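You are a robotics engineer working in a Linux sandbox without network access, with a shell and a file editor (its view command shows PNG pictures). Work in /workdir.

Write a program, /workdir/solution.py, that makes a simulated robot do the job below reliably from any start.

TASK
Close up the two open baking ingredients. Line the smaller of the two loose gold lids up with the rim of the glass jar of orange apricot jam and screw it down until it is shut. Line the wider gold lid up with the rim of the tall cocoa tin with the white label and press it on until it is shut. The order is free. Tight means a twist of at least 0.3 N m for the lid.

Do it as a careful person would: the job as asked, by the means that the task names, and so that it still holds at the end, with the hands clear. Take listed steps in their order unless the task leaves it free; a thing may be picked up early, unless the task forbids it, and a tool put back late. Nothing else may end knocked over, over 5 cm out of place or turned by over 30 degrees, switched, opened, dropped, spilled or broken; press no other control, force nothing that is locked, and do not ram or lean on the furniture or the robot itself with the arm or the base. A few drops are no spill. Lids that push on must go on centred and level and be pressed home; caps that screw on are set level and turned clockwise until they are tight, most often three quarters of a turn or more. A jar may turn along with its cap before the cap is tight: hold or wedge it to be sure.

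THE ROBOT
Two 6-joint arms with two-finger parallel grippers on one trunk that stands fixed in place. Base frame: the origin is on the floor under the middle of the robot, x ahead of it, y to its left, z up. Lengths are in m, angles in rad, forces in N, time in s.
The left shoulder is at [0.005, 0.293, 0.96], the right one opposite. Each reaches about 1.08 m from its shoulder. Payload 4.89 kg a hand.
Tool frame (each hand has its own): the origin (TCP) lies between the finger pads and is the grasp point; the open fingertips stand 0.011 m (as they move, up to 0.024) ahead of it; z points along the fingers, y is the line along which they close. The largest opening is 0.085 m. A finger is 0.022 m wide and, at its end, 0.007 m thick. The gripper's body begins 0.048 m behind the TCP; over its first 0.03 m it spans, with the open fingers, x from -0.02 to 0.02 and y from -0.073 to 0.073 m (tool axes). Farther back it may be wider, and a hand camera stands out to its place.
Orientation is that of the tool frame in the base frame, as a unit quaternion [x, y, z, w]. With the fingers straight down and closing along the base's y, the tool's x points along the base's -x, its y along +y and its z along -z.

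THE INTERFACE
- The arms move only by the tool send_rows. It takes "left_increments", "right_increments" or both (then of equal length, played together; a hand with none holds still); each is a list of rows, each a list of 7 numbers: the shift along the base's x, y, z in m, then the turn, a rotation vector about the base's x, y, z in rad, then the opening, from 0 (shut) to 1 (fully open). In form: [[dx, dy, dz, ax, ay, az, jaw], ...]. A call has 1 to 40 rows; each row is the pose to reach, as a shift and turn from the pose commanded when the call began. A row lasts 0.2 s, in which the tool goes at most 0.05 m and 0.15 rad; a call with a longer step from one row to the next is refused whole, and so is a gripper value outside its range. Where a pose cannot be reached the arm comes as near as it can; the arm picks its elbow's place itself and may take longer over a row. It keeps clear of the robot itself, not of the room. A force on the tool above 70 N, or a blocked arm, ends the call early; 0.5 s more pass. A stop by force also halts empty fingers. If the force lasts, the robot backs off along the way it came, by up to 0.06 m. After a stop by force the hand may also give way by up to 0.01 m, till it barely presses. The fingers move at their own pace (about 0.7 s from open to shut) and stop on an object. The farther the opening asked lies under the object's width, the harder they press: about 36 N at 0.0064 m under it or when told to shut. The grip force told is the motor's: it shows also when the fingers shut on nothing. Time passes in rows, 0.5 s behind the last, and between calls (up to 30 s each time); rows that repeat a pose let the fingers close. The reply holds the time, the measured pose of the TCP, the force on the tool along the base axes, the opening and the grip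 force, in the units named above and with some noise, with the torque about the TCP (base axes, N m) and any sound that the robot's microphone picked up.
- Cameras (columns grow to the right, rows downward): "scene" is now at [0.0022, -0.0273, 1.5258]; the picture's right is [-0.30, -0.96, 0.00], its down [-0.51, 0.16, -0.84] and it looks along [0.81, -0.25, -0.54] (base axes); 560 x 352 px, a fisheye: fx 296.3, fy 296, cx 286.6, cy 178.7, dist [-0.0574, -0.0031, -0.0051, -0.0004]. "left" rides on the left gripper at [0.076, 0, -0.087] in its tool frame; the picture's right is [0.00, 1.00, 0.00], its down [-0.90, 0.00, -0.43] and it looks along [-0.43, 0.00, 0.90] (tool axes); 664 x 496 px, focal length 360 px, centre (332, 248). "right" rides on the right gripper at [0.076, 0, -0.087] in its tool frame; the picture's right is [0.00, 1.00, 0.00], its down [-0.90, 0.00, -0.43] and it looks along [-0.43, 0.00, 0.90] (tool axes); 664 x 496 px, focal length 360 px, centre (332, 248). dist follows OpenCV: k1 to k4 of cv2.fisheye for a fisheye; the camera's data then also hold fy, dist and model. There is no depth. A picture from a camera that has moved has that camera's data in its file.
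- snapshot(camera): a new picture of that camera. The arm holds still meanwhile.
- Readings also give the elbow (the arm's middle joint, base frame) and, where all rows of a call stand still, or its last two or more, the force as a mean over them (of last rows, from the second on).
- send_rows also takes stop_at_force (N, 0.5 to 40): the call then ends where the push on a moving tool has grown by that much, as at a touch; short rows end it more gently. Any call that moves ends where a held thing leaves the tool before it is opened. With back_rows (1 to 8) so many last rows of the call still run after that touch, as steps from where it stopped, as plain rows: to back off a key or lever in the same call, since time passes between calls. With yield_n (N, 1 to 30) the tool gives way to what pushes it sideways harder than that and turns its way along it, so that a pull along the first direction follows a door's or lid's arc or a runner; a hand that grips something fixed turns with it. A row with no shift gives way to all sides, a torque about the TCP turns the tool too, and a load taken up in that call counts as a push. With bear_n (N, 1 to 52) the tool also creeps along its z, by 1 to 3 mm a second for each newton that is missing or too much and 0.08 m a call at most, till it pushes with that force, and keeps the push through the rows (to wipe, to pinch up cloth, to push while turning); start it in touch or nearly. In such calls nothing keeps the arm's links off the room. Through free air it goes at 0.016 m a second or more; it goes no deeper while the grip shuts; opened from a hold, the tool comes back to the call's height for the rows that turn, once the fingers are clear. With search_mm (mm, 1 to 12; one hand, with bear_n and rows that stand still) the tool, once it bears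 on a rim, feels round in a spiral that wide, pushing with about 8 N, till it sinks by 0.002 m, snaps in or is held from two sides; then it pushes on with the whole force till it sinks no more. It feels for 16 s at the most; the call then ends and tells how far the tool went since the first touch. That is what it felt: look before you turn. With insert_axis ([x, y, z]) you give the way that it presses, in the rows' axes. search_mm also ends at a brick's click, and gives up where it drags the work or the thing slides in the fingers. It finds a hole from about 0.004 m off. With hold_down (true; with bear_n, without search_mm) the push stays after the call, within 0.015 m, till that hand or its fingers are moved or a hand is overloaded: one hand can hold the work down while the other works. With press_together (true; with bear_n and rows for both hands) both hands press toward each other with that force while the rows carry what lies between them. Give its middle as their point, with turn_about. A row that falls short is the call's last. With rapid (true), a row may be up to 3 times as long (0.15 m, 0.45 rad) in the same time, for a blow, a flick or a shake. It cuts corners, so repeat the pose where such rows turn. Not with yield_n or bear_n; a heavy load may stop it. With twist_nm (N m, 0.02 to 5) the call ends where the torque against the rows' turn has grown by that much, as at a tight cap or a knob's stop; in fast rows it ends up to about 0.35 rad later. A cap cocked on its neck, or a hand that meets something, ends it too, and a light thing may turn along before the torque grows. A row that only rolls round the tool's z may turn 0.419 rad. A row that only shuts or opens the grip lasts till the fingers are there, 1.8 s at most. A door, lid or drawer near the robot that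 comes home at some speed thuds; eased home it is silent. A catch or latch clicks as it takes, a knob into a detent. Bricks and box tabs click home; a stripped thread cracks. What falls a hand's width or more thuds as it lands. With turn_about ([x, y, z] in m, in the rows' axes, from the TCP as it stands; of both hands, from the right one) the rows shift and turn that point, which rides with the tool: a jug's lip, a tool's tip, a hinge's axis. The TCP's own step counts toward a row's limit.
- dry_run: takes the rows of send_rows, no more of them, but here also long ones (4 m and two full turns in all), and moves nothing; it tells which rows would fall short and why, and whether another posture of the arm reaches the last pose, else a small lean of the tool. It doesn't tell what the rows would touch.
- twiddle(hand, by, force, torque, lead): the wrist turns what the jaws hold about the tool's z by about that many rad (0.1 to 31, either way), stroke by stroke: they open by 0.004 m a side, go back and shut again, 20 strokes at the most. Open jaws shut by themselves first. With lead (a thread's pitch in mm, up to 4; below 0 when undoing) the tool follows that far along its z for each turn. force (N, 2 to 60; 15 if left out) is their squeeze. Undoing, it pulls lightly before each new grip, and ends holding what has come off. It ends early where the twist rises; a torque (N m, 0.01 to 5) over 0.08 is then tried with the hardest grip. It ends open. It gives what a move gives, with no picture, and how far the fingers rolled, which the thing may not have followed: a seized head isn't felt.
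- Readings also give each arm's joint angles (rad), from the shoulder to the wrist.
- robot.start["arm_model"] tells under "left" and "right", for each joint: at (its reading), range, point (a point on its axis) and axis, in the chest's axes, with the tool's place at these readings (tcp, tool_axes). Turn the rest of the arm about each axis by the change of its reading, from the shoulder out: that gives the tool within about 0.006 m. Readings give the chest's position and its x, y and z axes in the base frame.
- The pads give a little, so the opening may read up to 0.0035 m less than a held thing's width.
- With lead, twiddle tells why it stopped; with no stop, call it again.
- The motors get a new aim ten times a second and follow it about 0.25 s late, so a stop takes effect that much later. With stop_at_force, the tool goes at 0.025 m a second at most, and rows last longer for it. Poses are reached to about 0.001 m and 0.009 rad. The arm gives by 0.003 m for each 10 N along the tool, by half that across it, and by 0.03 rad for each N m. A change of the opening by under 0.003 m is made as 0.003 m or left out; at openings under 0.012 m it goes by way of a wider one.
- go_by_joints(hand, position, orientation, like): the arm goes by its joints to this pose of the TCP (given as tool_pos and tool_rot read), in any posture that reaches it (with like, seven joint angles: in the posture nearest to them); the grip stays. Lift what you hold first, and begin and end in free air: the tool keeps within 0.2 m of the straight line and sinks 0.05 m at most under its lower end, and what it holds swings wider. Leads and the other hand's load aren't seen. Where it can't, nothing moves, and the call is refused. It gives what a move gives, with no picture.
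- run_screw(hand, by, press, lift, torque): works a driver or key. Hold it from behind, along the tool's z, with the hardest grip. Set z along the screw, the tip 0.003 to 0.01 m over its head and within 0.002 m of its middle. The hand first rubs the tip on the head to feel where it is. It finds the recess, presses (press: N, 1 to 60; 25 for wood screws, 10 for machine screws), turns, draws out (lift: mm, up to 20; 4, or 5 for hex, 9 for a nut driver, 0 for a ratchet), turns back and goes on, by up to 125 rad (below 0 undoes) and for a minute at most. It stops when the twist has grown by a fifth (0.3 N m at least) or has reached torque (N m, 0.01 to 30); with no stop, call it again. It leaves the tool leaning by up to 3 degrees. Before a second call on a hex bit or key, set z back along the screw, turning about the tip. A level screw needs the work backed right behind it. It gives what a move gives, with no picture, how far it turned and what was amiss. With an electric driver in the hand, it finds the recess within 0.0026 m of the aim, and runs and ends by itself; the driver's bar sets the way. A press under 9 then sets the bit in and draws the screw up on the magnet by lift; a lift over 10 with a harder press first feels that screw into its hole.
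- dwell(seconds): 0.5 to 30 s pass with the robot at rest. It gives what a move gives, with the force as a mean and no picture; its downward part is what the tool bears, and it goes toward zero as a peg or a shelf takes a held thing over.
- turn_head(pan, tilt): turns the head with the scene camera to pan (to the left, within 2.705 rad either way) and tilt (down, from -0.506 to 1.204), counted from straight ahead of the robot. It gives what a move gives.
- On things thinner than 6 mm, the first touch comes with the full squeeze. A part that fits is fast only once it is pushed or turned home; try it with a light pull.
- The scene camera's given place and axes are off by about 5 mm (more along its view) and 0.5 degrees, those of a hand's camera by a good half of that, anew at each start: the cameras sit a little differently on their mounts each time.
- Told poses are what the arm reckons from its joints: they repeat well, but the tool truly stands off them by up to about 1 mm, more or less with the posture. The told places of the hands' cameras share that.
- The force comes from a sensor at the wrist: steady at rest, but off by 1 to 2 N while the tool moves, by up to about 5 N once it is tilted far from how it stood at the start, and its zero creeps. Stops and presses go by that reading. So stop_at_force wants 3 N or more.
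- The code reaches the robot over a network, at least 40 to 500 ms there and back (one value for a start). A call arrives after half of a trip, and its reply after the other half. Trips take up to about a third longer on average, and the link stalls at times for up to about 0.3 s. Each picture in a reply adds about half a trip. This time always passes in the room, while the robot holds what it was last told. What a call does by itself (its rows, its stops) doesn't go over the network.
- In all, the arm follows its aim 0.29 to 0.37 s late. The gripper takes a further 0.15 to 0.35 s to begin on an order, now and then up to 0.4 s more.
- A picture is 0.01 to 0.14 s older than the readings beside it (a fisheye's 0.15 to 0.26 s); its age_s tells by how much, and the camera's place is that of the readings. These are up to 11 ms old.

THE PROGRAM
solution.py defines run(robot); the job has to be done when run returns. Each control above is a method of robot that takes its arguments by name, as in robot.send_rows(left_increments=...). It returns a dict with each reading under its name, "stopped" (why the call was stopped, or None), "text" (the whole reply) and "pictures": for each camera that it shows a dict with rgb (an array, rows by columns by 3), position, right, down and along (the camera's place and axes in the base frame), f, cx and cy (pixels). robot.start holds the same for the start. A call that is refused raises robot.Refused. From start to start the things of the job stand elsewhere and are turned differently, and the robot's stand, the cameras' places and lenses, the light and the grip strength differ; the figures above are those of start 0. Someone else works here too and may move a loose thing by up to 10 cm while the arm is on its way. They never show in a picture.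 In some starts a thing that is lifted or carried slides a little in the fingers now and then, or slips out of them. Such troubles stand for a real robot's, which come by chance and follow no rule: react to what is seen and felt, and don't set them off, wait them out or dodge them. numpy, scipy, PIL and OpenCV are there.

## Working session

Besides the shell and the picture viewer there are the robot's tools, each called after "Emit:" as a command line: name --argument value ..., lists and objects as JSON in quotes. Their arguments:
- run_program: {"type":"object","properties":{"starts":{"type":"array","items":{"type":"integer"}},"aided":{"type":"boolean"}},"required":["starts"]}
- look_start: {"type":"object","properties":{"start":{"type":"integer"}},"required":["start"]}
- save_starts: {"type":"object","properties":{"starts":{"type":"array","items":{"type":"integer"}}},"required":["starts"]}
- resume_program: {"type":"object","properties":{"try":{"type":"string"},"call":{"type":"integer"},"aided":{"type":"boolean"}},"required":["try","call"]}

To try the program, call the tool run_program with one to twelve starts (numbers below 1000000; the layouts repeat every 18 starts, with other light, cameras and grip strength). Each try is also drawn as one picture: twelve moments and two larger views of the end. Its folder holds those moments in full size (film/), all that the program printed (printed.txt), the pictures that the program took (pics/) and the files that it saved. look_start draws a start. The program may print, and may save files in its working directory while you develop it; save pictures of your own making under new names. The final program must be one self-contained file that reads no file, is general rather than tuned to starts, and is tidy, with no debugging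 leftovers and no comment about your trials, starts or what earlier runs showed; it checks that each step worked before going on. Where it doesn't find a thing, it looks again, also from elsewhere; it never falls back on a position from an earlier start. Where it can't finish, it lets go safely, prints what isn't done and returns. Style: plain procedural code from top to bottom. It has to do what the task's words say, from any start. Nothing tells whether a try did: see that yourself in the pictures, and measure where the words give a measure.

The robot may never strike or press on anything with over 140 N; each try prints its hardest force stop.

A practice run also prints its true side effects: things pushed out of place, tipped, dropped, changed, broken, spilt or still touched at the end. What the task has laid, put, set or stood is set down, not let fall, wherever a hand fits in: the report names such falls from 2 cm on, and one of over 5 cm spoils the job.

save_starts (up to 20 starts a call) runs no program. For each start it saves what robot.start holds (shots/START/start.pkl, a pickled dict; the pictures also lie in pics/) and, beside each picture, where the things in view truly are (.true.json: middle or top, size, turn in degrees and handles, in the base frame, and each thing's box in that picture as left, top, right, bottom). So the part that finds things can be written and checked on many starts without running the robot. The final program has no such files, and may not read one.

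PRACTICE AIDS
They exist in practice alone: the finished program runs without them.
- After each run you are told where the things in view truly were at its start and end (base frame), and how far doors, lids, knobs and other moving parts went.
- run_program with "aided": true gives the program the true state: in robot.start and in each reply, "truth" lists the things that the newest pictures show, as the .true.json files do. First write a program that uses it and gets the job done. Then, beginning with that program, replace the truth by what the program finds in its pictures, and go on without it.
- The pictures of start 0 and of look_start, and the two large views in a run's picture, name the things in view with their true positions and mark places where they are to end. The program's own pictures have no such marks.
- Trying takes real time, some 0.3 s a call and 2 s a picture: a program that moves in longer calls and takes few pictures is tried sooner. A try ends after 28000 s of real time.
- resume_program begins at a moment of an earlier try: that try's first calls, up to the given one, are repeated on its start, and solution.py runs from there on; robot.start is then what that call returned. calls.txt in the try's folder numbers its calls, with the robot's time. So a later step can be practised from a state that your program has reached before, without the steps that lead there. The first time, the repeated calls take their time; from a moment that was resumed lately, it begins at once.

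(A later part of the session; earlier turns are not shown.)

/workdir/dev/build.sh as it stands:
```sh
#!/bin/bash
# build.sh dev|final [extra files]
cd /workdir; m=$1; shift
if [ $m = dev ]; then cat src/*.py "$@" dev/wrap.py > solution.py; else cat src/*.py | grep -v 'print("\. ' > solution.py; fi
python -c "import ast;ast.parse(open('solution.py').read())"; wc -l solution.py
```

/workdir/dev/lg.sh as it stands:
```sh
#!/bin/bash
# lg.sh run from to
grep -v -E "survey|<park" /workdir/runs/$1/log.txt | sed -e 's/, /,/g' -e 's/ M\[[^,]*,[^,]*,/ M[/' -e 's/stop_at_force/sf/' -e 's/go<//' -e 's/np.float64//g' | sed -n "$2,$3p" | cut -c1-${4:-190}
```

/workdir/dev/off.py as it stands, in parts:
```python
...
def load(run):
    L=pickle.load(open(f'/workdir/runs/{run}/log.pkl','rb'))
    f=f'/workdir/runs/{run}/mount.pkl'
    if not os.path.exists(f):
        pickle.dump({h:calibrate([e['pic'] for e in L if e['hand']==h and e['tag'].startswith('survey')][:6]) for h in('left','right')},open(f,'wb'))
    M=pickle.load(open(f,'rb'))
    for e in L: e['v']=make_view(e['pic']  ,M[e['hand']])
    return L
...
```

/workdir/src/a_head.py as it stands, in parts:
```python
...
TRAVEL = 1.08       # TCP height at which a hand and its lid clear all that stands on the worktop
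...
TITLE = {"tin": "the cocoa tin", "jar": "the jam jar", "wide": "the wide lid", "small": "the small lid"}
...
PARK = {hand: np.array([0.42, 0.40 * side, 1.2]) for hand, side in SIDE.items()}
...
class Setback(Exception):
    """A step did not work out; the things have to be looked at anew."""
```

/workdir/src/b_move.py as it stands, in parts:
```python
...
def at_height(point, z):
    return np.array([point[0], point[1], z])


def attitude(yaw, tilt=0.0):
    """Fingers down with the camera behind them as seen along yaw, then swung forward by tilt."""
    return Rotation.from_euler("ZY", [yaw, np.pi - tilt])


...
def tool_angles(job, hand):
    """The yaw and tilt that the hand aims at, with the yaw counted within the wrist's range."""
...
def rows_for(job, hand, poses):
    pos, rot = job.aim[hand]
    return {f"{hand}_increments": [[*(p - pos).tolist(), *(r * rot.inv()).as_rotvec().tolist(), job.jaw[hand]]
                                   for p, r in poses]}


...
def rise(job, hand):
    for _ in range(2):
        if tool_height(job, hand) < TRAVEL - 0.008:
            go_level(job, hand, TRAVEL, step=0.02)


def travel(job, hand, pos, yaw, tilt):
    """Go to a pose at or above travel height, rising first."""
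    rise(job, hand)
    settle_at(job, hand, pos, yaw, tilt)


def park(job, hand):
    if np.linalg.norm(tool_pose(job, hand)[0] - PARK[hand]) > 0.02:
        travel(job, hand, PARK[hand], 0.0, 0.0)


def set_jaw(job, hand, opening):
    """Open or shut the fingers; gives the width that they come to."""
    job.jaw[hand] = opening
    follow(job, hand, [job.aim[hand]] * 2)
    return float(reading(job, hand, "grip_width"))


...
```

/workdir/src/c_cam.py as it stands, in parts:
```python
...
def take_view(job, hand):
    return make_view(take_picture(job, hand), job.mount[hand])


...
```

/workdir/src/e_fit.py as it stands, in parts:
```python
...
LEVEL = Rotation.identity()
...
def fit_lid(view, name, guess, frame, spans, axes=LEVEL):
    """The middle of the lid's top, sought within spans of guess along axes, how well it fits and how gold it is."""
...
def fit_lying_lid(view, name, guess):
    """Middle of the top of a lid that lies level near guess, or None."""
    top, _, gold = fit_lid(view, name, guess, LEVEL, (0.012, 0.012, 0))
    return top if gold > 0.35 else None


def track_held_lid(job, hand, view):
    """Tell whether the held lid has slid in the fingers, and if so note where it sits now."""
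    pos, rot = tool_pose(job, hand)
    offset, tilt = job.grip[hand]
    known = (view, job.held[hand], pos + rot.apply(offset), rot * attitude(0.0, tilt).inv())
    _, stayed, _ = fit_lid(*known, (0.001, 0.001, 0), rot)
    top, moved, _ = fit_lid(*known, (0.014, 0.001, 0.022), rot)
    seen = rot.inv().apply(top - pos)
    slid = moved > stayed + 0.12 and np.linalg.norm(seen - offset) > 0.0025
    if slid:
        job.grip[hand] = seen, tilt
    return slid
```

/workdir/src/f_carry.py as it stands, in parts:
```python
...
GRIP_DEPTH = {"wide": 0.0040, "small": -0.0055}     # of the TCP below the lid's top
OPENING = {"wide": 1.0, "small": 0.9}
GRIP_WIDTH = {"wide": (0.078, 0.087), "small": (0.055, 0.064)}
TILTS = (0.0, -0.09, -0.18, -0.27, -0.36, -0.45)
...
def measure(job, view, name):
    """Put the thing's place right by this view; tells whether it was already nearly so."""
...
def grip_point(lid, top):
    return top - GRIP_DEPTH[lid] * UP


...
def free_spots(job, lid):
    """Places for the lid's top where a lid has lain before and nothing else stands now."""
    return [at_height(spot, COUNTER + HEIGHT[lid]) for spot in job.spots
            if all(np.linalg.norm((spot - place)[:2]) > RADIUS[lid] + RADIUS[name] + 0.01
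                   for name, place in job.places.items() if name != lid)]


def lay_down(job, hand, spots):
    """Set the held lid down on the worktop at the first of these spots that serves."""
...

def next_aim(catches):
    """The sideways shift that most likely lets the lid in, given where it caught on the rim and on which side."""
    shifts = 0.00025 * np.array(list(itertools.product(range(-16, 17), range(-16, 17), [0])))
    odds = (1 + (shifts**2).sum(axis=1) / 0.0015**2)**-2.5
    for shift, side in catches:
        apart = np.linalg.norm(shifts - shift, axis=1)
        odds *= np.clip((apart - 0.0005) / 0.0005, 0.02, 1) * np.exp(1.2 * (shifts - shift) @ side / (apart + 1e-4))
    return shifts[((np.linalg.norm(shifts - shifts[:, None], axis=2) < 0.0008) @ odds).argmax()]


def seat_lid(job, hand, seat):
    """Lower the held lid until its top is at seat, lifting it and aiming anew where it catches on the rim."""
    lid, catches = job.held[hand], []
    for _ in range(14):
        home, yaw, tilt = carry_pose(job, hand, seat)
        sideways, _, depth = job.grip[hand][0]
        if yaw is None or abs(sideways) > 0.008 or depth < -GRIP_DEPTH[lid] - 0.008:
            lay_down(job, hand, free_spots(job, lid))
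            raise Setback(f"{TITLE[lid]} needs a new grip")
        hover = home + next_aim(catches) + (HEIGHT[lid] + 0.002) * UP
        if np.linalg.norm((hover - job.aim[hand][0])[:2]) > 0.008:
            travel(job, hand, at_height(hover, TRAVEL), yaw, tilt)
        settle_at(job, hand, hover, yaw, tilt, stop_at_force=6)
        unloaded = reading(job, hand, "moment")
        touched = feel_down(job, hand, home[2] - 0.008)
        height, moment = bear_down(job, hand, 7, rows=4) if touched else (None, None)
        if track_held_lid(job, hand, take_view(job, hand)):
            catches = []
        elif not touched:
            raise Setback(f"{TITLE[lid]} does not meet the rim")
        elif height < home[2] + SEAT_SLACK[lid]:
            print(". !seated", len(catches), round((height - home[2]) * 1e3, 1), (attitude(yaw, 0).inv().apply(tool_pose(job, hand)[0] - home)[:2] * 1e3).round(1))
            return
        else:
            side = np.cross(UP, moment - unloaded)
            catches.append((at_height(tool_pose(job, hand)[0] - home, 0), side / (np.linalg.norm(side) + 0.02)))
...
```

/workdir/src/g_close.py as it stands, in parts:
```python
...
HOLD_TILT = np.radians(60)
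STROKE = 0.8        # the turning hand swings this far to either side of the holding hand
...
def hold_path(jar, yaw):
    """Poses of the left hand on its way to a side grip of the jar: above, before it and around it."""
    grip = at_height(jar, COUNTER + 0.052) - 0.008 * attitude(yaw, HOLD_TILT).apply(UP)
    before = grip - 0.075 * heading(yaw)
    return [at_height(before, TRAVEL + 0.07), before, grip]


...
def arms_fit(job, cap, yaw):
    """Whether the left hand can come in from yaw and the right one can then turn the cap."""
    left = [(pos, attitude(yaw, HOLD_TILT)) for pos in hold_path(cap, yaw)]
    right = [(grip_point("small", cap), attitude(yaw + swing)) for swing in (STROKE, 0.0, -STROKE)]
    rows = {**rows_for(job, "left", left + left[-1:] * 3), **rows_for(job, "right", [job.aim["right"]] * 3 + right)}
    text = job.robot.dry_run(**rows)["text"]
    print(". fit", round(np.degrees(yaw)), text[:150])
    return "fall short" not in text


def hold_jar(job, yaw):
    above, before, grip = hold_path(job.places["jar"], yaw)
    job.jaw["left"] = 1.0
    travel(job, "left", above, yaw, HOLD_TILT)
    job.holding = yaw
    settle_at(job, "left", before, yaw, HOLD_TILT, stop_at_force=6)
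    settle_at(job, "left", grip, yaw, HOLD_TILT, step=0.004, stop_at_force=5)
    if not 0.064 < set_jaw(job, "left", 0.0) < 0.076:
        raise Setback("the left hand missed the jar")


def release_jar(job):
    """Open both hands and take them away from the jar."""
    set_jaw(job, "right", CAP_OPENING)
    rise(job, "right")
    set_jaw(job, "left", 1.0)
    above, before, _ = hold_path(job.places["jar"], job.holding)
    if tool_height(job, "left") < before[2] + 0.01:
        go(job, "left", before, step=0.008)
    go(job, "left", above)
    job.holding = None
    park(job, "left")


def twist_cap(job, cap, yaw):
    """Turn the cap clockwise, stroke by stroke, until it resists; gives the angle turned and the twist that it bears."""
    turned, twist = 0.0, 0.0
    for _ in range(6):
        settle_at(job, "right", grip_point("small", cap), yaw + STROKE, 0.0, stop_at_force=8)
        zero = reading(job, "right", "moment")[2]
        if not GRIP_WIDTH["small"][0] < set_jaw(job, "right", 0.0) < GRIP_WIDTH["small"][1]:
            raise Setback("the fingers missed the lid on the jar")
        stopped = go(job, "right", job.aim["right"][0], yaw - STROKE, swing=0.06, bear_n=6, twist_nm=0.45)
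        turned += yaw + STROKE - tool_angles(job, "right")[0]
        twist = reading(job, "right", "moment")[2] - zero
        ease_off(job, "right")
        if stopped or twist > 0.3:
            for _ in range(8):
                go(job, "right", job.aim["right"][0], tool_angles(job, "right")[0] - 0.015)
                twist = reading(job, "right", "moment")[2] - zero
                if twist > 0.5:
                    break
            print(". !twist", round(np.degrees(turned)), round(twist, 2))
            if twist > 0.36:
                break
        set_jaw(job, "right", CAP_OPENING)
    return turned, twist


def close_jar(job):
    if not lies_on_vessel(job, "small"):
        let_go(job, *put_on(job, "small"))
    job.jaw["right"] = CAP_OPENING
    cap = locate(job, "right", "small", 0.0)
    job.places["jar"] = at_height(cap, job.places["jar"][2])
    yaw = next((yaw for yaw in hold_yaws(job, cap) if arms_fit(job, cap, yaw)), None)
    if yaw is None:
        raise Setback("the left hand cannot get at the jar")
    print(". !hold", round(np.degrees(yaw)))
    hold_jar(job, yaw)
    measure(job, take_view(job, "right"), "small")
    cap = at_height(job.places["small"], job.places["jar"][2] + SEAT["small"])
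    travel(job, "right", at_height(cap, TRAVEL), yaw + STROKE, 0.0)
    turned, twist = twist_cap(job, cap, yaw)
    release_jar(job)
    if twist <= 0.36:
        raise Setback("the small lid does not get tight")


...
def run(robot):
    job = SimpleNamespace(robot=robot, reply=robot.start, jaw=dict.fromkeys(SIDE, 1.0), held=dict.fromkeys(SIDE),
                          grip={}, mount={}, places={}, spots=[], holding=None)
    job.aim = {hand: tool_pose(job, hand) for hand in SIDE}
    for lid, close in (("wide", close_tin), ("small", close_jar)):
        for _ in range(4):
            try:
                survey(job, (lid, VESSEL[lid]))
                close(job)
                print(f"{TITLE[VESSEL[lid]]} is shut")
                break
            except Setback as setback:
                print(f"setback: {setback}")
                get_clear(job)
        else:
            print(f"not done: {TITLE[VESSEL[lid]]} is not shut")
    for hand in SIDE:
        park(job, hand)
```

```bash
cd /workdir && python - <<'E'
import re
def sub(f, a, b):
    s = open(f).read(); assert s.count(a) == 1, (f, a, s.count(a)); open(f, 'w').write(s.replace(a, b))
sub('src/e_fit.py', '''    top, _, gold = fit_lid(view, name, guess, LEVEL, (0.012, 0.012, 0))
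    return top if gold > 0.35 else None''', '''    top, quality, gold = fit_lid(view, name, guess, LEVEL, (0.012, 0.012, 0))
    return top if gold > 0.55 and quality > 1.3 else None''')
sub('src/e_fit.py', '''    if slid:
        job.grip[hand] = seen, tilt
''', '''    if slid:
        print(". !slid", (seen * 1e3).round(1), round(moved - stayed, 2))
        job.grip[hand] = seen, tilt
''')
sub('src/f_carry.py', '"small": (0.055, 0.064)}', '"small": (0.058, 0.064)}')
sub('src/f_carry.py', '''def next_aim(''', '''def new_grip(job, hand):
    lid = job.held[hand]
    lay_down(job, hand, free_spots(job, lid))
    raise Setback(f"{TITLE[lid]} needs a new grip")


def check_grip(job, hand):
    """Tell whether the held lid has slid; one that no longer sits well enough for its rim is laid down."""
    if not track_held_lid(job, hand, take_view(job, hand)):
        return False
    sideways, _, depth = job.grip[hand][0]
    if job.held[hand] == "small" or abs(sideways) > 0.008 or depth < -GRIP_DEPTH["wide"] - 0.008:
        new_grip(job, hand)
    return True


def next_aim(''')
sub('src/f_carry.py', '''        sideways, _, depth = job.grip[hand][0]
        if yaw is None or abs(sideways) > 0.008 or depth < -GRIP_DEPTH[lid] - 0.008:
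            lay_down(job, hand, free_spots(job, lid))
            raise Setback(f"{TITLE[lid]} needs a new grip")
''', '''        if yaw is None:
            new_grip(job, hand)
''')
sub('src/f_carry.py', '''        if track_held_lid(job, hand, take_view(job, hand)):
            catches = []''', '''        if check_grip(job, hand):
            catches = []''')
sub('src/f_carry.py', '''    track_held_lid(job, hand, take_view(job, hand))
    seat_lid''', '''    check_grip(job, hand)
    seat_lid''')
sub('src/g_close.py', '''    """Whether the left hand can come in from yaw and the right one can then turn the cap."""
    left = [(pos, attitude(yaw, HOLD_TILT)) for pos in hold_path(cap, yaw)]
    right = [(grip_point("small", cap), attitude(yaw + swing)) for swing in (STROKE, 0.0, -STROKE)]
    rows = {**rows_for(job, "left", left + left[-1:] * 3), **rows_for(job, "right", [job.aim["right"]] * 3 + right)}
''', '''    """Whether the left hand can come in from yaw and the right one can then come back, look and turn the cap."""
    left = [job.aim["left"]] + [(pos, attitude(yaw, HOLD_TILT)) for pos in hold_path(cap, yaw)]
    right = [job.aim["right"], (at_height(cap, TRAVEL), attitude(yaw + STROKE))]
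    right += [(grip_point("small", cap), attitude(yaw + swing)) for swing in (STROKE, 0.0, -STROKE)]
    rows = {**rows_for(job, "left", left + left[-1:] * len(right)),
            **rows_for(job, "right", [(PARK["right"], attitude(0.0))] * len(left) + right)}
''')
sub('src/g_close.py', '''    job.jaw["left"] = 1.0
    travel(job, "left", above''', '''    park(job, "right")
    job.jaw["left"] = 1.0
    travel(job, "left", above''')
sub('src/g_close.py', '''    rise(job, "right")
    set_jaw(job, "left", 1.0)''', '''    park(job, "right")
    set_jaw(job, "left", 1.0)''')
sub('src/g_close.py', '''    hold_jar(job, yaw)
    measure(''', '''    lookout = job.aim["right"][0], *tool_angles(job, "right")
    hold_jar(job, yaw)
    travel(job, "right", *lookout)
    measure(''')
sub('src/g_close.py', 'for _ in range(4):\n            try', 'for _ in range(8):\n            try')
sub('src/g_close.py', 'except Setback as setback', 'except (Setback, robot.Refused) as setback')
E
dev/build.sh dev
```

```text
945 solution.py
```

Emit:
run_program --starts '[1,2,3,4,6,7,9,11,12,13,14,15]' --aided true

```text
start 1: the program ran to its end; ended at 807 s after 418 calls; force stops 0; side effects: none; picture: runs/020_start1/film.png
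truly, at the start (base frame, m): apricot jam jar middle [0.598, -0.276, 0.951], turned -135.0 degrees; cocoa tin middle [0.563, -0.157, 0.963], turned 131.0 degrees; lid middle [0.63, 0.13, 0.909], turned -90.0 degrees; lid middle [0.62, -0.04, 0.907], turned -90.0 degrees
truly, at the end (base frame, m): apricot jam jar middle [0.598, -0.275, 0.951], turned -135.0 degrees; cocoa tin middle [0.562, -0.157, 0.963], turned 129.0 degrees; lid middle [0.598, -0.275, 1.002], turned -124.0 degrees; lid middle [0.562, -0.157, 1.02], turned -91.0 degrees
truly, parts that move: top drawer slides from 0 (shut) to 475 (open) mm: 0 at the start, 0 to 0 on the way, 0 at the end; second drawer slides from 0 (shut) to 475 (open) mm: 0 at the start, 0 to 0 on the way, 0 at the end; left middle cupboard door turns from 0 (shut) to 108 (open) degrees: 0 at the start, 0 to 0 on the way, 0 at the end
grip [ 0.5  0.1 -3.6] 0.0; seated 8 -1.3 [0.5 0.3]; pressed 1.0287; the cocoa tin is shut; grip [0.  1.  5.9] 0.0; seated 0 -0.9 [-0.2 -0.3]; hold 10; setback: the left hand falls short of its aim; hold 10; setback: the left hand falls short of its aim; hold 10; setback: the left hand falls short of its aim; hold 10; setback: the left hand falls short of its aim; hold 10; setback: the left hand falls short of its aim; hold 10; setback: the left hand falls short of its aim; hold 10; setback: the left hand falls short of its aim; hold 10; setback: the left hand falls short of its aim; not done: the jam jar is not shut

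start 2: the program ran to its end; ended at 826 s after 339 calls; force stops 0; side effects: none; picture: runs/020_start2/film.png
truly, at the start (base frame, m): apricot jam jar middle [0.641, -0.208, 0.951], turned -17.0 degrees; cocoa tin middle [0.73, -0.03, 0.963], turned -90.0 degrees; lid middle [0.63, 0.08, 0.909], turned -90.0 degrees; lid middle [0.62, -0.09, 0.907], turned -90.0 degrees; side plate middle [0.858, 0.229, 0.916], turned -70.0 degrees; side plate middle [0.858, 0.23, 0.91], turned -90.0 degrees
truly, at the end (base frame, m): apricot jam jar middle [0.641, -0.207, 0.951], turned -17.0 degrees; cocoa tin middle [0.73, -0.028, 0.963], turned -91.0 degrees; lid middle [0.641, -0.207, 1.0], turned -13.0 degrees
truly, parts that move: top drawer slides from 0 (shut) to 475 (open) mm: 0 at the start, 0 to 0 on the way, 0 at the end; second drawer slides from 0 (shut) to 475 (open) mm: 0 at the start, 0 to 0 on the way, 0 at the end; left middle cupboard door turns from 0 (shut) to 108 (open) degrees: 0 at the start, 0 to 0 on the way, 0 at the end
grip [0.1 0.2 9. ] 0.0; setback: the wide lid slipped out of the fingers; setback: the wide lid is no longer where it was; setback: the wide lid is no longer where it was; setback: the wide lid is no longer where it was; setback: the wide lid is no longer where it was; setback: the wide lid is no longer where it was; setback: the wide lid is no longer where it was; setback: the wide lid is no longer where it was; not done: the cocoa tin is not shut; grip [0.  0.2 5.7] 0.0; seated 0 -0.7 [-0.1 -0.3]; hold 15; twist 274 0.53; the jam jar is shut

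start 3: the program ran to its end; ended at 1080 s after 457 calls; force stops 0; side effects: none; picture: runs/020_start3/film.png
truly, at the start (base frame, m): apricot jam jar middle [0.776, -0.223, 0.951], turned -69.0 degrees; cocoa tin middle [0.78, 0.02, 0.963], turned -90.0 degrees; lid middle [0.68, 0.13, 0.909], turned -90.0 degrees; lid middle [0.67, -0.04, 0.907], turned -90.0 degrees
truly, at the end (base frame, m): apricot jam jar middle [0.776, -0.221, 0.951], turned -69.0 degrees; cocoa tin middle [0.78, 0.02, 0.963], turned -90.0 degrees; lid middle [0.776, -0.221, 1.002], turned -98.0 degrees
truly, parts that move: top drawer slides from 0 (shut) to 475 (open) mm: 0 at the start, 0 to 0 on the way, 0 at the end; second drawer slides from 0 (shut) to 475 (open) mm: 0 at the start, 0 to 0 on the way, 0 at the end; left middle cupboard door turns from 0 (shut) to 108 (open) degrees: 0 at the start, 0 to 0 on the way, 0 at the end
grip [-0.  -0.4 -3.5] 0.0; seated 0 -3.1 [-0.2 -0.3]; pressed 1.0285; the cocoa tin is shut; grip [ 0.4 -0.2  5.6] 0.0; slid [ 0.2  0.1 -0.4] 0.69; setback: the small lid needs a new grip; grip [ 0.5 -0.2  5.5] 0.0; slid [ 1.2 -0.2 -4.4] 0.75; setback: the small lid needs a new grip; grip [-0.3 -0.1  5.5] 0.0; slid [-0.6  0.1  3. ] 0.17; setback: the small lid needs a new grip; grip [-0.5 -0.2  5.2] 0.0; slid [-0.8  0.1  0.6] 0.58; setback: the small lid needs a new grip; grip [-0.3 -0.2  5.6] 0.0; slid [-0.5 -0.1  1. ] 0.28; setback: the small lid needs a new grip; grip [ 0.1 -0.2  5.6] 0.0; slid [ 0.1 -0.1  2.7] 0.19; setback: the small lid needs a new grip; grip [-0.5  0.   5.4] 0.0; seated 0 -1.0 [0.4 0.1]; setback: the small lid is no longer where it was; hold -25; setback: the small lid is no longer where it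 was; not done: the jam jar is not shut

start 4: the program ran to its end; ended at 423 s after 190 calls; force stops 0; side effects: none; picture: runs/020_start4/film.png
truly, at the start (base frame, m): apricot jam jar middle [0.824, -0.192, 0.951], turned -14.0 degrees; cocoa tin middle [0.83, 0.02, 0.963], turned -90.0 degrees; lid middle [0.72, -0.04, 0.907], turned -90.0 degrees
truly, at the end (base frame, m): apricot jam jar middle [0.824, -0.194, 0.951], turned -14.0 degrees; cocoa tin middle [0.829, 0.02, 0.963], turned -90.0 degrees
truly, parts that move: top drawer slides from 0 (shut) to 475 (open) mm: 0 at the start, 0 to 0 on the way, 0 at the end; second drawer slides from 0 (shut) to 475 (open) mm: 0 at the start, 0 to 0 on the way, 0 at the end; left middle cupboard door turns from 0 (shut) to 108 (open) degrees: 0 at the start, 0 to 0 on the way, 0 at the end
grip [ 0.5  0.4 -2.7] -0.18; slid [-3.4  1.2 -0.5] 0.16; seated 3 -2.9 [-2.6  0.6]; pressed 1.0278; the cocoa tin is shut; grip [-0.9  0.3  5.6] 0.0; seated 0 -0.8 [ 0.1 -0.2]; hold -25; twist 274 0.51; the jam jar is shut

start 6: the program ran to its end; ended at 1359 s after 589 calls; force stops 0; side effects: cocoa tipped; cocoa was pushed out of place; picture: runs/020_start6/film.png
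truly, at the start (base frame, m): apricot jam jar middle [0.787, -0.227, 0.951], turned 155.0 degrees; cocoa tin middle [0.78, -0.03, 0.963], turned -90.0 degrees; lid middle [0.68, 0.08, 0.909], turned -90.0 degrees; lid middle [0.67, -0.09, 0.907], turned -90.0 degrees
truly, at the end (base frame, m): apricot jam jar middle [0.789, -0.227, 0.951], turned 154.0 degrees; cocoa tin middle [0.017, -0.46, 0.041], turned -151.0 degrees
truly, parts that move: top drawer slides from 0 (shut) to 475 (open) mm: 0 at the start, 0 to 0 on the way, 0 at the end; second drawer slides from 0 (shut) to 475 (open) mm: 0 at the start, 0 to 0 on the way, 0 at the end; left middle cupboard door turns from 0 (shut) to 108 (open) degrees: 0 at the start, 0 to 0 on the way, 0 at the end
grip [-1.8 -0.   5.3] 0.0; seated 0 -3.1 [-0.1  0.3]; TRUTH moved tin [0.78, -0.03, 0.963] [0.78, -0.029, 0.982]; TRUTH moved tin [0.78, -0.029, 0.982] [0.78, -0.029, 1.023]; TRUTH moved tin [0.78, -0.029, 1.023] [0.709, -0.022, 1.082]; setback: the wide lid is no longer where it was; TRUTH moved tin [0.709, -0.023, 1.082] [0.443, -0.37, 1.13]; TRUTH moved tin [0.443, -0.37, 1.13] [0.258, -0.435, 0.074]; TRUTH moved tin [0.258, -0.435, 0.074] [0.016, -0.461, 0.041]; setback: cannot find the wide lid or the cocoa tin; setback: cannot find the wide lid or the cocoa tin; setback: cannot find the wide lid or the cocoa tin; setback: cannot find the wide lid or the cocoa tin; setback: cannot find the wide lid or the cocoa tin; setback: cannot find the wide lid or the cocoa tin; setback: cannot find the wide lid or the cocoa tin; not done: the cocoa tin is not shut; grip [-0.9 -0.3  5.7] 0.0; seated 0 -0.7 [ 0.2 -0.4]; hold -25; twist 261 0.51; the jam jar is shut

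start 7: the program ran to its end; ended at 379 s after 149 calls; force stops 0; side effects: none; picture: runs/020_start7/film.png
truly, at the start (base frame, m): apricot jam jar middle [0.631, -0.337, 0.951], turned 178.0 degrees; cocoa tin middle [0.83, -0.03, 0.963], turned -90.0 degrees; lid middle [0.72, -0.09, 0.907], turned -90.0 degrees
truly, at the end (base frame, m): apricot jam jar middle [0.63, -0.336, 0.951], turned 177.0 degrees; cocoa tin middle [0.83, -0.03, 0.963], turned -90.0 degrees; lid middle [0.63, -0.336, 1.0], turned -10.0 degrees
truly, parts that move: top drawer slides from 0 (shut) to 475 (open) mm: 0 at the start, 0 to 0 on the way, 0 at the end; second drawer slides from 0 (shut) to 475 (open) mm: 0 at the start, 0 to 0 on the way, 0 at the end; left middle cupboard door turns from 0 (shut) to 108 (open) degrees: 0 at the start, 0 to 0 on the way, 0 at the end; right middle cupboard door turns from 0 (shut) to 108 (open) degrees: 0 at the start, 0 to 0 on the way, 0 at the end
grip [ 1.2 -0.1 -3.5] -0.18; seated 0 -0.5 [ 0.5 -0. ]; pressed 1.0283; the cocoa tin is shut; grip [0.4 0.3 5.3] 0.0; seated 0 -0.7 [0.2 0.1]; hold -25; twist 262 0.53; the jam jar is shut

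start 9: the program ran to its end; ended at 473 s after 194 calls; force stops 0; side effects: none; picture: runs/020_start9/film.png
truly, at the start (base frame, m): apricot jam jar middle [0.702, -0.208, 0.951], turned 104.0 degrees; cocoa tin middle [0.78, -0.03, 0.963], turned -90.0 degrees; lid middle [0.68, 0.08, 0.909], turned -90.0 degrees; lid middle [0.67, -0.09, 0.907], turned -90.0 degrees
truly, at the end (base frame, m): apricot jam jar middle [0.701, -0.208, 0.951], turned 103.0 degrees; cocoa tin middle [0.779, -0.031, 0.963], turned -90.0 degrees; lid middle [0.701, -0.208, 1.0], turned 1.0 degrees
truly, parts that move: top drawer slides from 0 (shut) to 475 (open) mm: 0 at the start, 0 to 0 on the way, 0 at the end; second drawer slides from 0 (shut) to 475 (open) mm: 0 at the start, 0 to 0 on the way, 0 at the end; left middle cupboard door turns from 0 (shut) to 108 (open) degrees: 0 at the start, 0 to 0 on the way, 0 at the end
grip [-0.1 -0.1 -3.8] 0.0; seated 0 -0.8 [-0.  -0.1]; pressed 1.028; the cocoa tin is shut; grip [-0.6 -0.2  5.1] 0.0; slid [-1.  -0.3 -1. ] 0.59; setback: the small lid needs a new grip; grip [-0.6 -0.2  5.7] 0.0; seated 0 -1.0 [-0.3 -0.4]; hold -25; twist 261 0.55; the jam jar is shut

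start 11: the program ran to its end; ended at 554 s after 243 calls; force stops 0; side effects: none; picture: runs/020_start11/film.png
truly, at the start (base frame, m): apricot jam jar middle [0.802, -0.341, 0.951], turned -149.0 degrees; cocoa tin middle [0.78, 0.07, 0.963], turned -90.0 degrees; lid middle [0.68, 0.18, 0.909], turned -90.0 degrees; lid middle [0.67, 0.01, 0.907], turned -90.0 degrees
truly, at the end (base frame, m): apricot jam jar middle [0.801, -0.341, 0.951], turned -150.0 degrees; cocoa tin middle [0.78, 0.07, 0.963], turned -90.0 degrees; lid middle [0.801, -0.341, 1.0], turned 13.0 degrees
truly, parts that move: top drawer slides from 0 (shut) to 475 (open) mm: 0 at the start, 0 to 0 on the way, 0 at the end; second drawer slides from 0 (shut) to 475 (open) mm: 0 at the start, 0 to 0 on the way, 0 at the end; left middle cupboard door turns from 0 (shut) to 108 (open) degrees: 0 at the start, 0 to 0 on the way, 0 at the end; right cupboard drawer slides from 0 (shut) to 475 (open) mm: 0 at the start, 0 to 0 on the way, 0 at the end
grip [-0.5  0.1 -3.5] 0.0; seated 0 -0.5 [-0.4 -0.3]; pressed 1.0286; the cocoa tin is shut; grip [-0.1  1.1  5.3] 0.0; slid [-0.2  1.3 13.7] 0.74; setback: the small lid needs a new grip; grip [0.1 1.1 5.5] 0.0; slid [-0.7  1.3  0.4] 0.67; setback: the small lid needs a new grip; grip [-0.7  0.8  5.6] 0.0; seated 0 -1.7 [ 0.5 -0.1]; hold -25; twist 261 0.51; the jam jar is shut

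start 12: the program ran to its end; ended at 382 s after 151 calls; force stops 0; side effects: none; picture: runs/020_start12/film.png
truly, at the start (base frame, m): apricot jam jar middle [0.684, -0.411, 0.951], turned 30.0 degrees; cocoa tin middle [0.759, -0.036, 0.963], turned -103.0 degrees; lid middle [0.67, -0.09, 0.907], turned -90.0 degrees
truly, at the end (base frame, m): apricot jam jar middle [0.685, -0.411, 0.951], turned 30.0 degrees; cocoa tin middle [0.758, -0.035, 0.963], turned -104.0 degrees; lid middle [0.685, -0.411, 1.0], turned -31.0 degrees
truly, parts that move: top drawer slides from 0 (shut) to 475 (open) mm: 0 at the start, 0 to 0 on the way, 0 at the end; second drawer slides from 0 (shut) to 475 (open) mm: 0 at the start, 0 to 0 on the way, 0 at the end; left middle cupboard door turns from 0 (shut) to 108 (open) degrees: 0 at the start, 0 to 0 on the way, 0 at the end; right middle cupboard door turns from 0 (shut) to 108 (open) degrees: 0 at the start, 0 to 0 on the way, 0 at the end
grip [ 0.2  0.5 -3.6] 0.0; seated 0 -0.9 [ 0.1 -0.1]; pressed 1.0285; the cocoa tin is shut; grip [-0.2  0.4  5.9] 0.0; seated 0 -0.7 [-0.1 -0.3]; hold -30; twist 274 0.55; the jam jar is shut

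start 13: the program ran to its end; ended at 349 s after 150 calls; force stops 0; side effects: none; picture: runs/020_start13/film.png
truly, at the start (base frame, m): apricot jam jar middle [0.663, -0.336, 0.951], turned 153.0 degrees; cocoa tin middle [0.733, 0.233, 0.963], turned -80.0 degrees
truly, at the end (base frame, m): apricot jam jar middle [0.663, -0.336, 0.951], turned 153.0 degrees; cocoa tin middle [0.732, 0.233, 0.963], turned -79.0 degrees; lid middle [0.663, -0.336, 1.0], turned -8.0 degrees; lid middle [0.732, 0.233, 1.02], turned -82.0 degrees
truly, parts that move: top drawer slides from 0 (shut) to 475 (open) mm: 0 at the start, 0 to 0 on the way, 0 at the end; second drawer slides from 0 (shut) to 475 (open) mm: 0 at the start, 0 to 0 on the way, 0 at the end; left middle cupboard door turns from 0 (shut) to 108 (open) degrees: 0 at the start, 0 to 0 on the way, 0 at the end; right middle cupboard door turns from 0 (shut) to 108 (open) degrees: 0 at the start, 0 to 0 on the way, 0 at the end
grip [-0.1  0.  -3.2] 0.0; seated 0 -1.0 [0.2 0.1]; pressed 1.0287; the cocoa tin is shut; grip [-0.6 -0.2  5.6] 0.0; seated 0 -0.6 [-0.  -0.5]; hold -25; twist 273 0.51; the jam jar is shut

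start 14: the program ran to its end; ended at 332 s after 144 calls; force stops 0; side effects: none; picture: runs/020_start14/film.png
truly, at the start (base frame, m): apricot jam jar middle [0.595, -0.154, 0.951], turned 93.0 degrees; cocoa tin middle [0.73, 0.02, 0.963], turned -90.0 degrees; lid middle [0.63, 0.13, 0.909], turned -90.0 degrees; lid middle [0.62, -0.04, 0.907], turned -90.0 degrees; side plate middle [0.858, 0.279, 0.916], turned -70.0 degrees; side plate middle [0.858, 0.28, 0.91], turned -90.0 degrees; pastry brush middle [0.862, 0.105, 0.906], turned 4.0 degrees
truly, at the end (base frame, m): apricot jam jar middle [0.596, -0.152, 0.951], turned 93.0 degrees; cocoa tin middle [0.729, 0.02, 0.963], turned -90.0 degrees; lid middle [0.596, -0.152, 1.0], turned -9.0 degrees
truly, parts that move: top drawer slides from 0 (shut) to 475 (open) mm: 0 at the start, 0 to 0 on the way, 0 at the end; second drawer slides from 0 (shut) to 475 (open) mm: 0 at the start, 0 to 0 on the way, 0 at the end; left middle cupboard door turns from 0 (shut) to 108 (open) degrees: 0 at the start, 0 to 0 on the way, 0 at the end
grip [-0.4  1.2 -4. ] 0.0; slid [-1.1  1.5 -9.9] 0.7; seated 0 -0.7 [-0.   0.2]; pressed 1.0286; the cocoa tin is shut; grip [-0.4  0.5  5.6] 0.0; seated 0 -1.4 [-0.1  0.5]; hold -25; twist 262 0.52; the jam jar is shut

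start 15: the program ran to its end; ended at 314 s after 147 calls; force stops 0; side effects: none; picture: runs/020_start15/film.png
truly, at the start (base frame, m): apricot jam jar middle [0.703, -0.286, 0.951], turned -150.0 degrees; cocoa tin middle [0.743, -0.168, 0.963], turned -148.0 degrees; lid middle [0.68, 0.13, 0.909], turned -90.0 degrees; lid middle [0.67, -0.04, 0.907], turned -90.0 degrees
truly, at the end (base frame, m): apricot jam jar middle [0.702, -0.285, 0.951], turned -151.0 degrees; cocoa tin middle [0.743, -0.169, 0.963], turned -147.0 degrees; lid middle [0.702, -0.285, 1.0], turned 2.0 degrees; lid middle [0.743, -0.169, 1.02], turned -88.0 degrees
truly, parts that move: top drawer slides from 0 (shut) to 475 (open) mm: 0 at the start, 0 to 0 on the way, 0 at the end; second drawer slides from 0 (shut) to 475 (open) mm: 0 at the start, 0 to 0 on the way, 0 at the end; left middle cupboard door turns from 0 (shut) to 108 (open) degrees: 0 at the start, 0 to 0 on the way, 0 at the end
grip [-0.3 -0.1 -4. ] 0.0; seated 0 -1.0 [ 0.2 -0.4]; pressed 1.0288; the cocoa tin is shut; grip [-0.1  0.5  5.7] 0.0; seated 0 -1.3 [ 0.5 -0.2]; hold 0; twist 261 0.52; the jam jar is shut
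```

```bash
cd /workdir && cat > dev/t21.py <<'E'
import sys, glob, pickle, re, numpy as np
from scipy.spatial.transform import Rotation as R
for d in sorted(sum((glob.glob(f'runs/{p}_start*') for p in sys.argv[1:]), [])):
    try: log = pickle.load(open(d + '/log.pkl', 'rb'))
    except Exception: continue
    txt = open(d + '/log.txt').read().split('\n')
    L = [e for e in log if e['tag'].startswith('pick_up') and 'close_tin' in e['tag']]
    for a, b in zip(L, L[1:]):
        if a['width'] > 0.0845 and b['n'] - a['n'] <= 6:
            rot = R.from_quat(b['rot']); y = rot.apply([0, 1, 0]); yaw = np.degrees(np.arctan2(-y[0], y[1]))
            c = np.array(a['truth']['wide']['centre']); c2 = np.array(b['truth']['wide']['centre'])
            line = [l for l in txt if l.startswith(f"#{b['n'] - 2} ")][0]
            p = np.array(eval(re.search(r' p(\[.*?\])', line).group(1)))
            print(d[5:], a['hand'][0], 'yaw%6.1f mod%5.1f' % (yaw, (yaw + 11.25) % 22.5 - 11.25), 'turn', a['truth']['wide'].get('turn'), 'lat %.1f' % ((p - c) @ y * 1e3), 'z %.1f' % ((p[2] - 0.918) * 1e3), re.search(r' F\[.*?\]', line).group(0), re.search(r' w[0-9.]+', line).group(0), 'w', b['width'], ((c2 - c) * 1e3).round(0))
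E
python dev/t21.py 019 020; grep -n "def pick_up" -A26 runs/011_start5/solution.py | head -50
```

```text
019_start0 l yaw-168.5 mod-11.0 turn None lat 0.9 z -4.3  F[-0.5, 0.1, 0.2]  w0.0852 w 0.084 [ 0. -1.  0.]
019_start1 r yaw 120.2 mod  7.7 turn None lat -0.7 z -3.8  F[-0.4, 0.0, -1.0]  w0.0852 w 0.0849 [0. 0. 0.]
019_start10 r yaw-124.2 mod 10.8 turn None lat -0.2 z -4.2  F[0.1, 0.2, 0.4]  w0.0853 w 0.084 [0. 0. 0.]
019_start12 r yaw 172.5 mod -7.5 turn None lat 0.1 z -3.6  F[-0.4, -0.1, 0.1]  w0.0851 w 0.0847 [0. 0. 0.]
019_start5 r yaw 178.2 mod -1.8 turn None lat -0.2 z 4.5  F[-0.3, 0.3, 0.7]  w0.0857 w 0.0835 [0. 0. 1.]
019_start8 l yaw-169.7 mod 10.3 turn None lat 0.7 z -4.1  F[0.1, 0.3, 1.3]  w0.0851 w 0.0841 [ 0. -1.  0.]
020_start1 r yaw 120.2 mod  7.7 turn None lat 0.0 z -3.9  F[-0.5, 0.3, -0.8]  w0.0852 w 0.0849 [0. 0. 0.]
020_start11 l yaw-107.2 mod  5.3 turn None lat 0.7 z -4.0  F[0.3, 0.1, 1.1]  w0.0851 w 0.0851 [0. 0. 0.]
020_start12 r yaw 172.7 mod -7.3 turn None lat 1.0 z -3.9  F[0.1, -0.1, 0.2]  w0.0851 w 0.0847 [ 0. -1.  0.]
020_start13 l yaw 130.5 mod -4.5 turn None lat -0.1 z -3.9  F[0.3, 0.7, -0.4]  w0.0852 w 0.0852 [0. 0. 0.]
020_start14 l yaw-169.6 mod 10.4 turn None lat 0.8 z -4.2  F[-0.7, -0.7, 0.0]  w0.0853 w 0.084 [ 0. -1.  0.]
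020_start15 r yaw-122.1 mod -9.6 turn None lat 0.2 z -4.2  F[-0.5, -0.2, 0.3]  w0.0853 w 0.0844 [1. 0. 0.]
020_start2 r yaw 174.7 mod -5.3 turn None lat -0.1 z 6.0  F[-0.6, 0.0, 0.9]  w0.0851 w 0.0816 [ 0. -1.  0.]
020_start3 l yaw-168.6 mod-11.1 turn None lat -0.0 z -3.6  F[-0.4, 0.0, -0.2]  w0.0852 w 0.084 [0. 0. 0.]
020_start4 l yaw-161.8 mod -4.3 turn None lat 0.3 z -3.6  F[0.3, -0.2, 0.4]  w0.0852 w 0.0852 [ 1. -1.  0.]
020_start6 r yaw 178.2 mod -1.8 turn None lat 0.5 z 5.1  F[0.0, 0.3, -0.4]  w0.0858 w 0.0858 [0. 0. 2.]
020_start7 r yaw 176.6 mod -3.4 turn None lat 0.5 z -4.1  F[1.0, 0.2, -0.5]  w0.0851 w 0.0851 [0. 0. 0.]
020_start9 r yaw 172.7 mod -7.3 turn None lat 0.2 z -4.3  F[-0.6, 0.0, 0.3]  w0.0851 w 0.0847 [0. 0. 0.]
```

```bash
cd /workdir && ls runs | sed 's/_start/ /' | awk '{a[$1]=a[$1]" "$2} END{for(k in a) print k":"a[k]}' | sort; dev/lg.sh 020_start6 1 60 230 | grep -v "^\. find" | sed -n '8,36p'
```

```text
002: 0
003: 0
004: 0
005: 0
006: 0
007: 1 4
008: 4
009: 4
010: 4
011: 1 10 11 12 13 2 3 5 6 7 8 9
012: 0
013: 0
014: 18 19 20 22 25 28 30 31 32 33 34 35
015: 0 1 10
016: 0
017: 0 1
018: 1
019: 0 1 10 12 5 8
020: 1 11 12 13 14 15 2 3 4 6 7 9
#32 pic13 pick_up<fetch<put_on<close_tin ('wide',0.68,0.08,0.909,0) ('tin',0.78,-0.03,0.963,0)
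. lid wide [0.2 0.1 0. ] 1.83 [0.94 0.92 0.53 0.22]
#33 t77.1 settle_at<pick_up<fetch<put_on<close_ r  p[0.68,0.0799,0.934] F[0.4,0.2,0.3] M[0.02] w0.0851/0.0 
#34 t81.2 go_level<feel_down<pick_up<fetch<put_ r sf=8 p[0.6807,0.0795,0.9231] F[0.0,0.3,-0.4] M[0.01] w0.0858/0.9 ['stopped in row 18 (right hand): the force on the tool changed by as much as was asked']
#35 t82.9 set_jaw<pick_up<fetch<put_on<close_tin r  p[0.6808,0.0795,0.9233] F[-0.1,0.4,-0.3] M[0.01] w0.0858/25.4 
#36 pic14 pick_up<fetch<put_on<close_tin ('wide',0.68,0.08,0.911,0) ('tin',0.78,-0.03,0.963,0)
. lid wide [-1.5 -0.2  0. ] 1.57 [0.7  0.86 0.45 0.19]
. !grip [-1.8 -0.   5.3] 0.0
#37 t85.6 go_level<rise<pick_up<fetch<put_on<cl r  p[0.6802,0.0795,1.0804] F[0.6,0.1,-0.4] M[0.01] w0.0858/25.2 
#38 t87.3 settle_at<travel<look_down_on<locate< r  p[0.7105,-0.0228,1.1344] F[0.6,0.6,-1.1] M[0.0] w0.0858/25.4 
#39 pic15 look_down_on<locate<put_on<clo ('wide',0.71,-0.022,1.123,4) ('tin',0.78,-0.03,0.963,0)
. mouth tin [ 1.  -0.3  0. ] 0.53
#40 pic16 check_grip<put_on<close_tin ('wide',0.71,-0.022,1.123,4) ('tin',0.78,-0.03,0.963,0)
. lid wide [ 0.  -0.2  0. ] 1.5 [0.6  0.82 0.45 0.19]
. lid wide [ 0.8 -0.4 -1.8] 1.83 [0.72 0.98 0.52 0.2 ]
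#41 t89.8 settle_at<travel<seat_lid<put_on<clos r  p[0.7821,-0.0308,1.0794] F[0.1,0.2,-0.5] M[0.02] w0.0858/24.8 
#42 t91.6 settle_at<seat_lid<put_on<close_tin r sf=6 p[0.7818,-0.0308,1.0571] F[1.0,0.3,-0.5] M[0.02] w0.0858/25.2 
#43 t95.2 go_level<feel_down<seat_lid<put_on<cl r sf=4 p[0.7812,-0.0304,1.0334] F[0.2,-0.1,0.8] M[0.01] w0.0858/25.0 ['stopped in row 15 (right hand): the force on the tool changed by as much as was asked']
#44 t97.0 bear_down<seat_lid<put_on<close_tin r bear_n=7 p[0.7813,-0.0305,1.0332] F[-0.5,0.2,7.4] M[0.02] w0.0858/25.2 
#45 t98.1 go_level<ease_off<bear_down<seat_lid< r  p[0.7821,-0.0308,1.034] F[-0.7,0.4,-0.3] M[0.02] w0.0858/25.2 
#46 pic17 check_grip<seat_lid<put_on<clo ('wide',0.781,-0.03,1.022,0) ('tin',0.78,-0.03,0.963,0)
. lid wide [-0.4  0.3  0. ] 1.41 [0.64 0.77 0.48 0.11]
. lid wide [ 0.9 -0.2 -1.9] 1.8 [0.71 0.92 0.56 0.22]
. !seated 0 -3.1 [-0.1  0.3]
#47 t101.2 bear_down<close_tin r bear_n=30 p[0.7824,-0.0306,1.0095] F[-0.2,0.2,15.6] M[-0.04] w0.0851/24.7 ['heard: snap']
#48 t102.3 go_level<ease_off<bear_down<close_tin r  p[0.7823,-0.0304,1.0095] F[0.6,0.0,0.6] M[-0.01] w0.0851/24.4 
#49 t103.6 set_jaw<let_close_tin r  p[0.7824,-0.0305,1.0095] F[0.4,0.3,0.1] M[0.02] w0.0851/0.1 
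TRUTH moved tin [0.78,-0.03,0.963] [0.78,-0.029,0.982]
#50 t106.7 go_level<let_go<close_tin r  p[0.7823,-0.03,1.0389] F[0.7,0.3,-4.0] M[0.01] w0.0858/0.1 
```

```bash
cd /workdir && cat > dev/t22.py <<'E'
import sys, glob, pickle, re, numpy as np
from scipy.spatial.transform import Rotation as R
for d in sorted(sum((glob.glob(f'runs/{p}*') for p in sys.argv[1:]), [])):
    try: log = pickle.load(open(d + '/log.pkl', 'rb'))
    except Exception: continue
    txt = open(d + '/log.txt').read().split('\n')
    for k, e in enumerate(log):
        if e['tag'].startswith('check_grip'):
            lid = 'wide' if 'close_tin' in e['tag'] else 'small'
            t = e['truth'][lid]; rot = R.from_quat(e['rot'])
            top = np.array(t['centre']) + [0, 0, 0.009 if lid == 'wide' else 0.007]
            off = rot.inv().apply(top - e['tcp']) * 1e3
            i = next(i for i, l in enumerate(txt) if l.startswith(f"#{e['n']} "))
            a, b = txt[i + 1], txt[i + 2]
            g = next(l for l in txt[i::-1] if l.startswith(('. !grip', '. !slid')))
            g = np.array([float(x) for x in re.search(r'\[(.*?)\]', g).group(1).split()])
            est = g + [float(x) for x in re.search(r'\[(.*?)\]', b).group(1).split()]
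            q0, q1 = (float(re.search(r'\] ([0-9.]+)', x).group(1)) for x in (a, b))
            if np.abs(off - g).max() > 1.7 or np.abs(est - g).max() > 1.7:
                print(d[5:], k, lid, 'was', g, 'true', off.round(1), 'est', est.round(1), 'tilt', t.get('tilt'), q0, q1)
E
python dev/t22.py 020; grep -v -E "survey|<park" runs/020_start3/log.txt | awk '/seated/{c++} c==2' | cut -c1-200 | grep -v "^#.* t[0-9]" | head -40
```

```text
020_start1 19 wide was [ 0.5  0.1 -3.6] true [-0.3  0.2 -4.3] est [ 3.4 -0.7 -1. ] tilt 10 0.99 1.1
020_start11 36 small was [-0.1  1.1  5.3] true [ 0.7  0.6 12. ] est [-0.2  1.3 13.7] tilt 4 1.11 1.85
020_start11 54 small was [0.1 1.1 5.5] true [ 0.7  0.8 -1.1] est [-0.7  1.3  0.4] tilt 4 1.16 1.83
020_start11 73 small was [-0.7  0.8  5.6] true [-2.5 -0.5  4.9] est [-2.6  0.9  5.3] tilt 0 1.77 1.8
020_start14 16 wide was [-0.4  1.2 -4. ] true [ -0.9   0.9 -10. ] est [-1.1  1.5 -9.9] tilt 4 1.13 1.83
020_start2 124 small was [0.  0.2 5.7] true [ 1.7 -0.4  5.1] est [0.3 0.4 6. ] tilt 4 1.66 1.67
020_start3 17 wide was [-0.  -0.4 -3.5] true [-0.3  0.  -5.4] est [ 0.3 -0.2 -5.9] tilt 0 1.36 1.88
020_start3 36 small was [ 0.4 -0.2  5.6] true [ 1.1  0.6 -0.5] est [ 0.2  0.1 -0.4] tilt 4 1.08 1.77
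020_start3 54 small was [ 0.5 -0.2  5.5] true [ 1.2  0.4 -4.3] est [ 1.2 -0.2 -4.4] tilt 1 0.92 1.68
020_start3 73 small was [-0.3 -0.1  5.5] true [-0.7  0.6  2.8] est [-0.6  0.1  3. ] tilt 1 1.57 1.74
020_start3 91 small was [-0.5 -0.2  5.2] true [ 0.5  1.4 -0.5] est [-0.8  0.1  0.6] tilt 5 1.25 1.82
020_start3 109 small was [-0.3 -0.2  5.6] true [0.8 0.5 1.4] est [-0.5 -0.1  1. ] tilt 2 1.4 1.68
020_start3 127 small was [ 0.1 -0.2  5.6] true [0.9 0.6 2.3] est [ 0.1 -0.1  2.7] tilt 3 1.56 1.75
020_start4 17 wide was [ 0.5  0.4 -2.7] true [-1.4  0.5 -4. ] est [-3.1  0.8 -0.5] tilt 2 1.64 1.65
020_start4 18 wide was [ 0.5  0.4 -2.7] true [-0.3  0.7 -3.5] est [-3.   1.3 -1.3] tilt 4 1.67 1.78
020_start4 19 wide was [ 0.5  0.4 -2.7] true [-1.2  1.  -3.5] est [-3.4  1.3 -0.9] tilt 4 1.67 1.78
020_start4 20 wide was [ 0.5  0.4 -2.7] true [-0.6  0.8 -3. ] est [-3.4  1.2 -0.5] tilt 4 1.59 1.75
020_start4 21 wide was [-3.4  1.2 -0.5] true [-1.1  0.8 -3.9] est [-3.   1.1 -0.9] tilt 4 1.76 1.77
020_start4 22 wide was [-3.4  1.2 -0.5] true [-1.4  1.1 -3.2] est [-3.3  1.  -0.8] tilt 4 1.79 1.8
020_start4 23 wide was [-3.4  1.2 -0.5] true [-1.3  1.  -3.2] est [-2.4  1.  -1.3] tilt 4 1.8 1.8
020_start4 24 wide was [-3.4  1.2 -0.5] true [-1.1  0.6 -3.2] est [-3.1  1.2 -0.6] tilt 4 1.75 1.76
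020_start6 16 wide was [-1.8 -0.   5.3] true [-0.8 -0.7  2.4] est [-1.  -0.4  3.5] tilt 4 1.5 1.83
020_start6 17 wide was [-1.8 -0.   5.3] true [-1.2 -0.7  3. ] est [-0.9 -0.2  3.4] tilt 0 1.41 1.8
020_start9 35 small was [-0.6 -0.2  5.1] true [-0.   0.3 -1.6] est [-1.  -0.3 -1. ] tilt 2 1.17 1.76
. !seated 0 -1.0 [0.4 0.1]
#415 pic147 look_down_on<locate<close_jar ('small', 0.775, -0.222, 1.002, 0) ('jar', 0.775, -0.222, 0.951, 0)
. lid small [0.8 0.1 0. ] 1.44 [0.5  0.9  0.53 0.  ]
setback: the small lid is no longer where it was
. find wide 0.018 [ 0.787 -0.216] 0.39
. find wide 0.13 [0.775 0.021] 0.59
. find wide 0.137 [0.772 0.018] 0.44
. find wide 0.144 [0.774 0.027] 0.38
. find small 0.014 [ 0.806 -0.209] 0.41
. find small 0.107 [ 0.775 -0.222] 0.63
. find small 0.11199999999999999 [ 0.772 -0.218] 0.62
. find small 0.11699999999999999 [ 0.77  -0.218] 0.54
#443 pic160 look_down_on<locate<close_jar ('small', 0.775, -0.222, 1.002, 0) ('jar', 0.775, -0.222, 0.951, 0)
. lid small [0.3 1.6 0. ] 1.43 [0.56 0.87 0.53 0.  ]
. fit -25 every row is in reach
. !hold -25
#451 pic161 close_jar ('small', 0.776, -0.221, 1.002, 0) ('jar', 0.776, -0.221, 0.951, 0)
. lid small [0.6 0.7 0. ] 1.46 [0.54 0.9  0.55 0.  ]
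setback: the small lid is no longer where it was
not done: the jam jar is not shut
```

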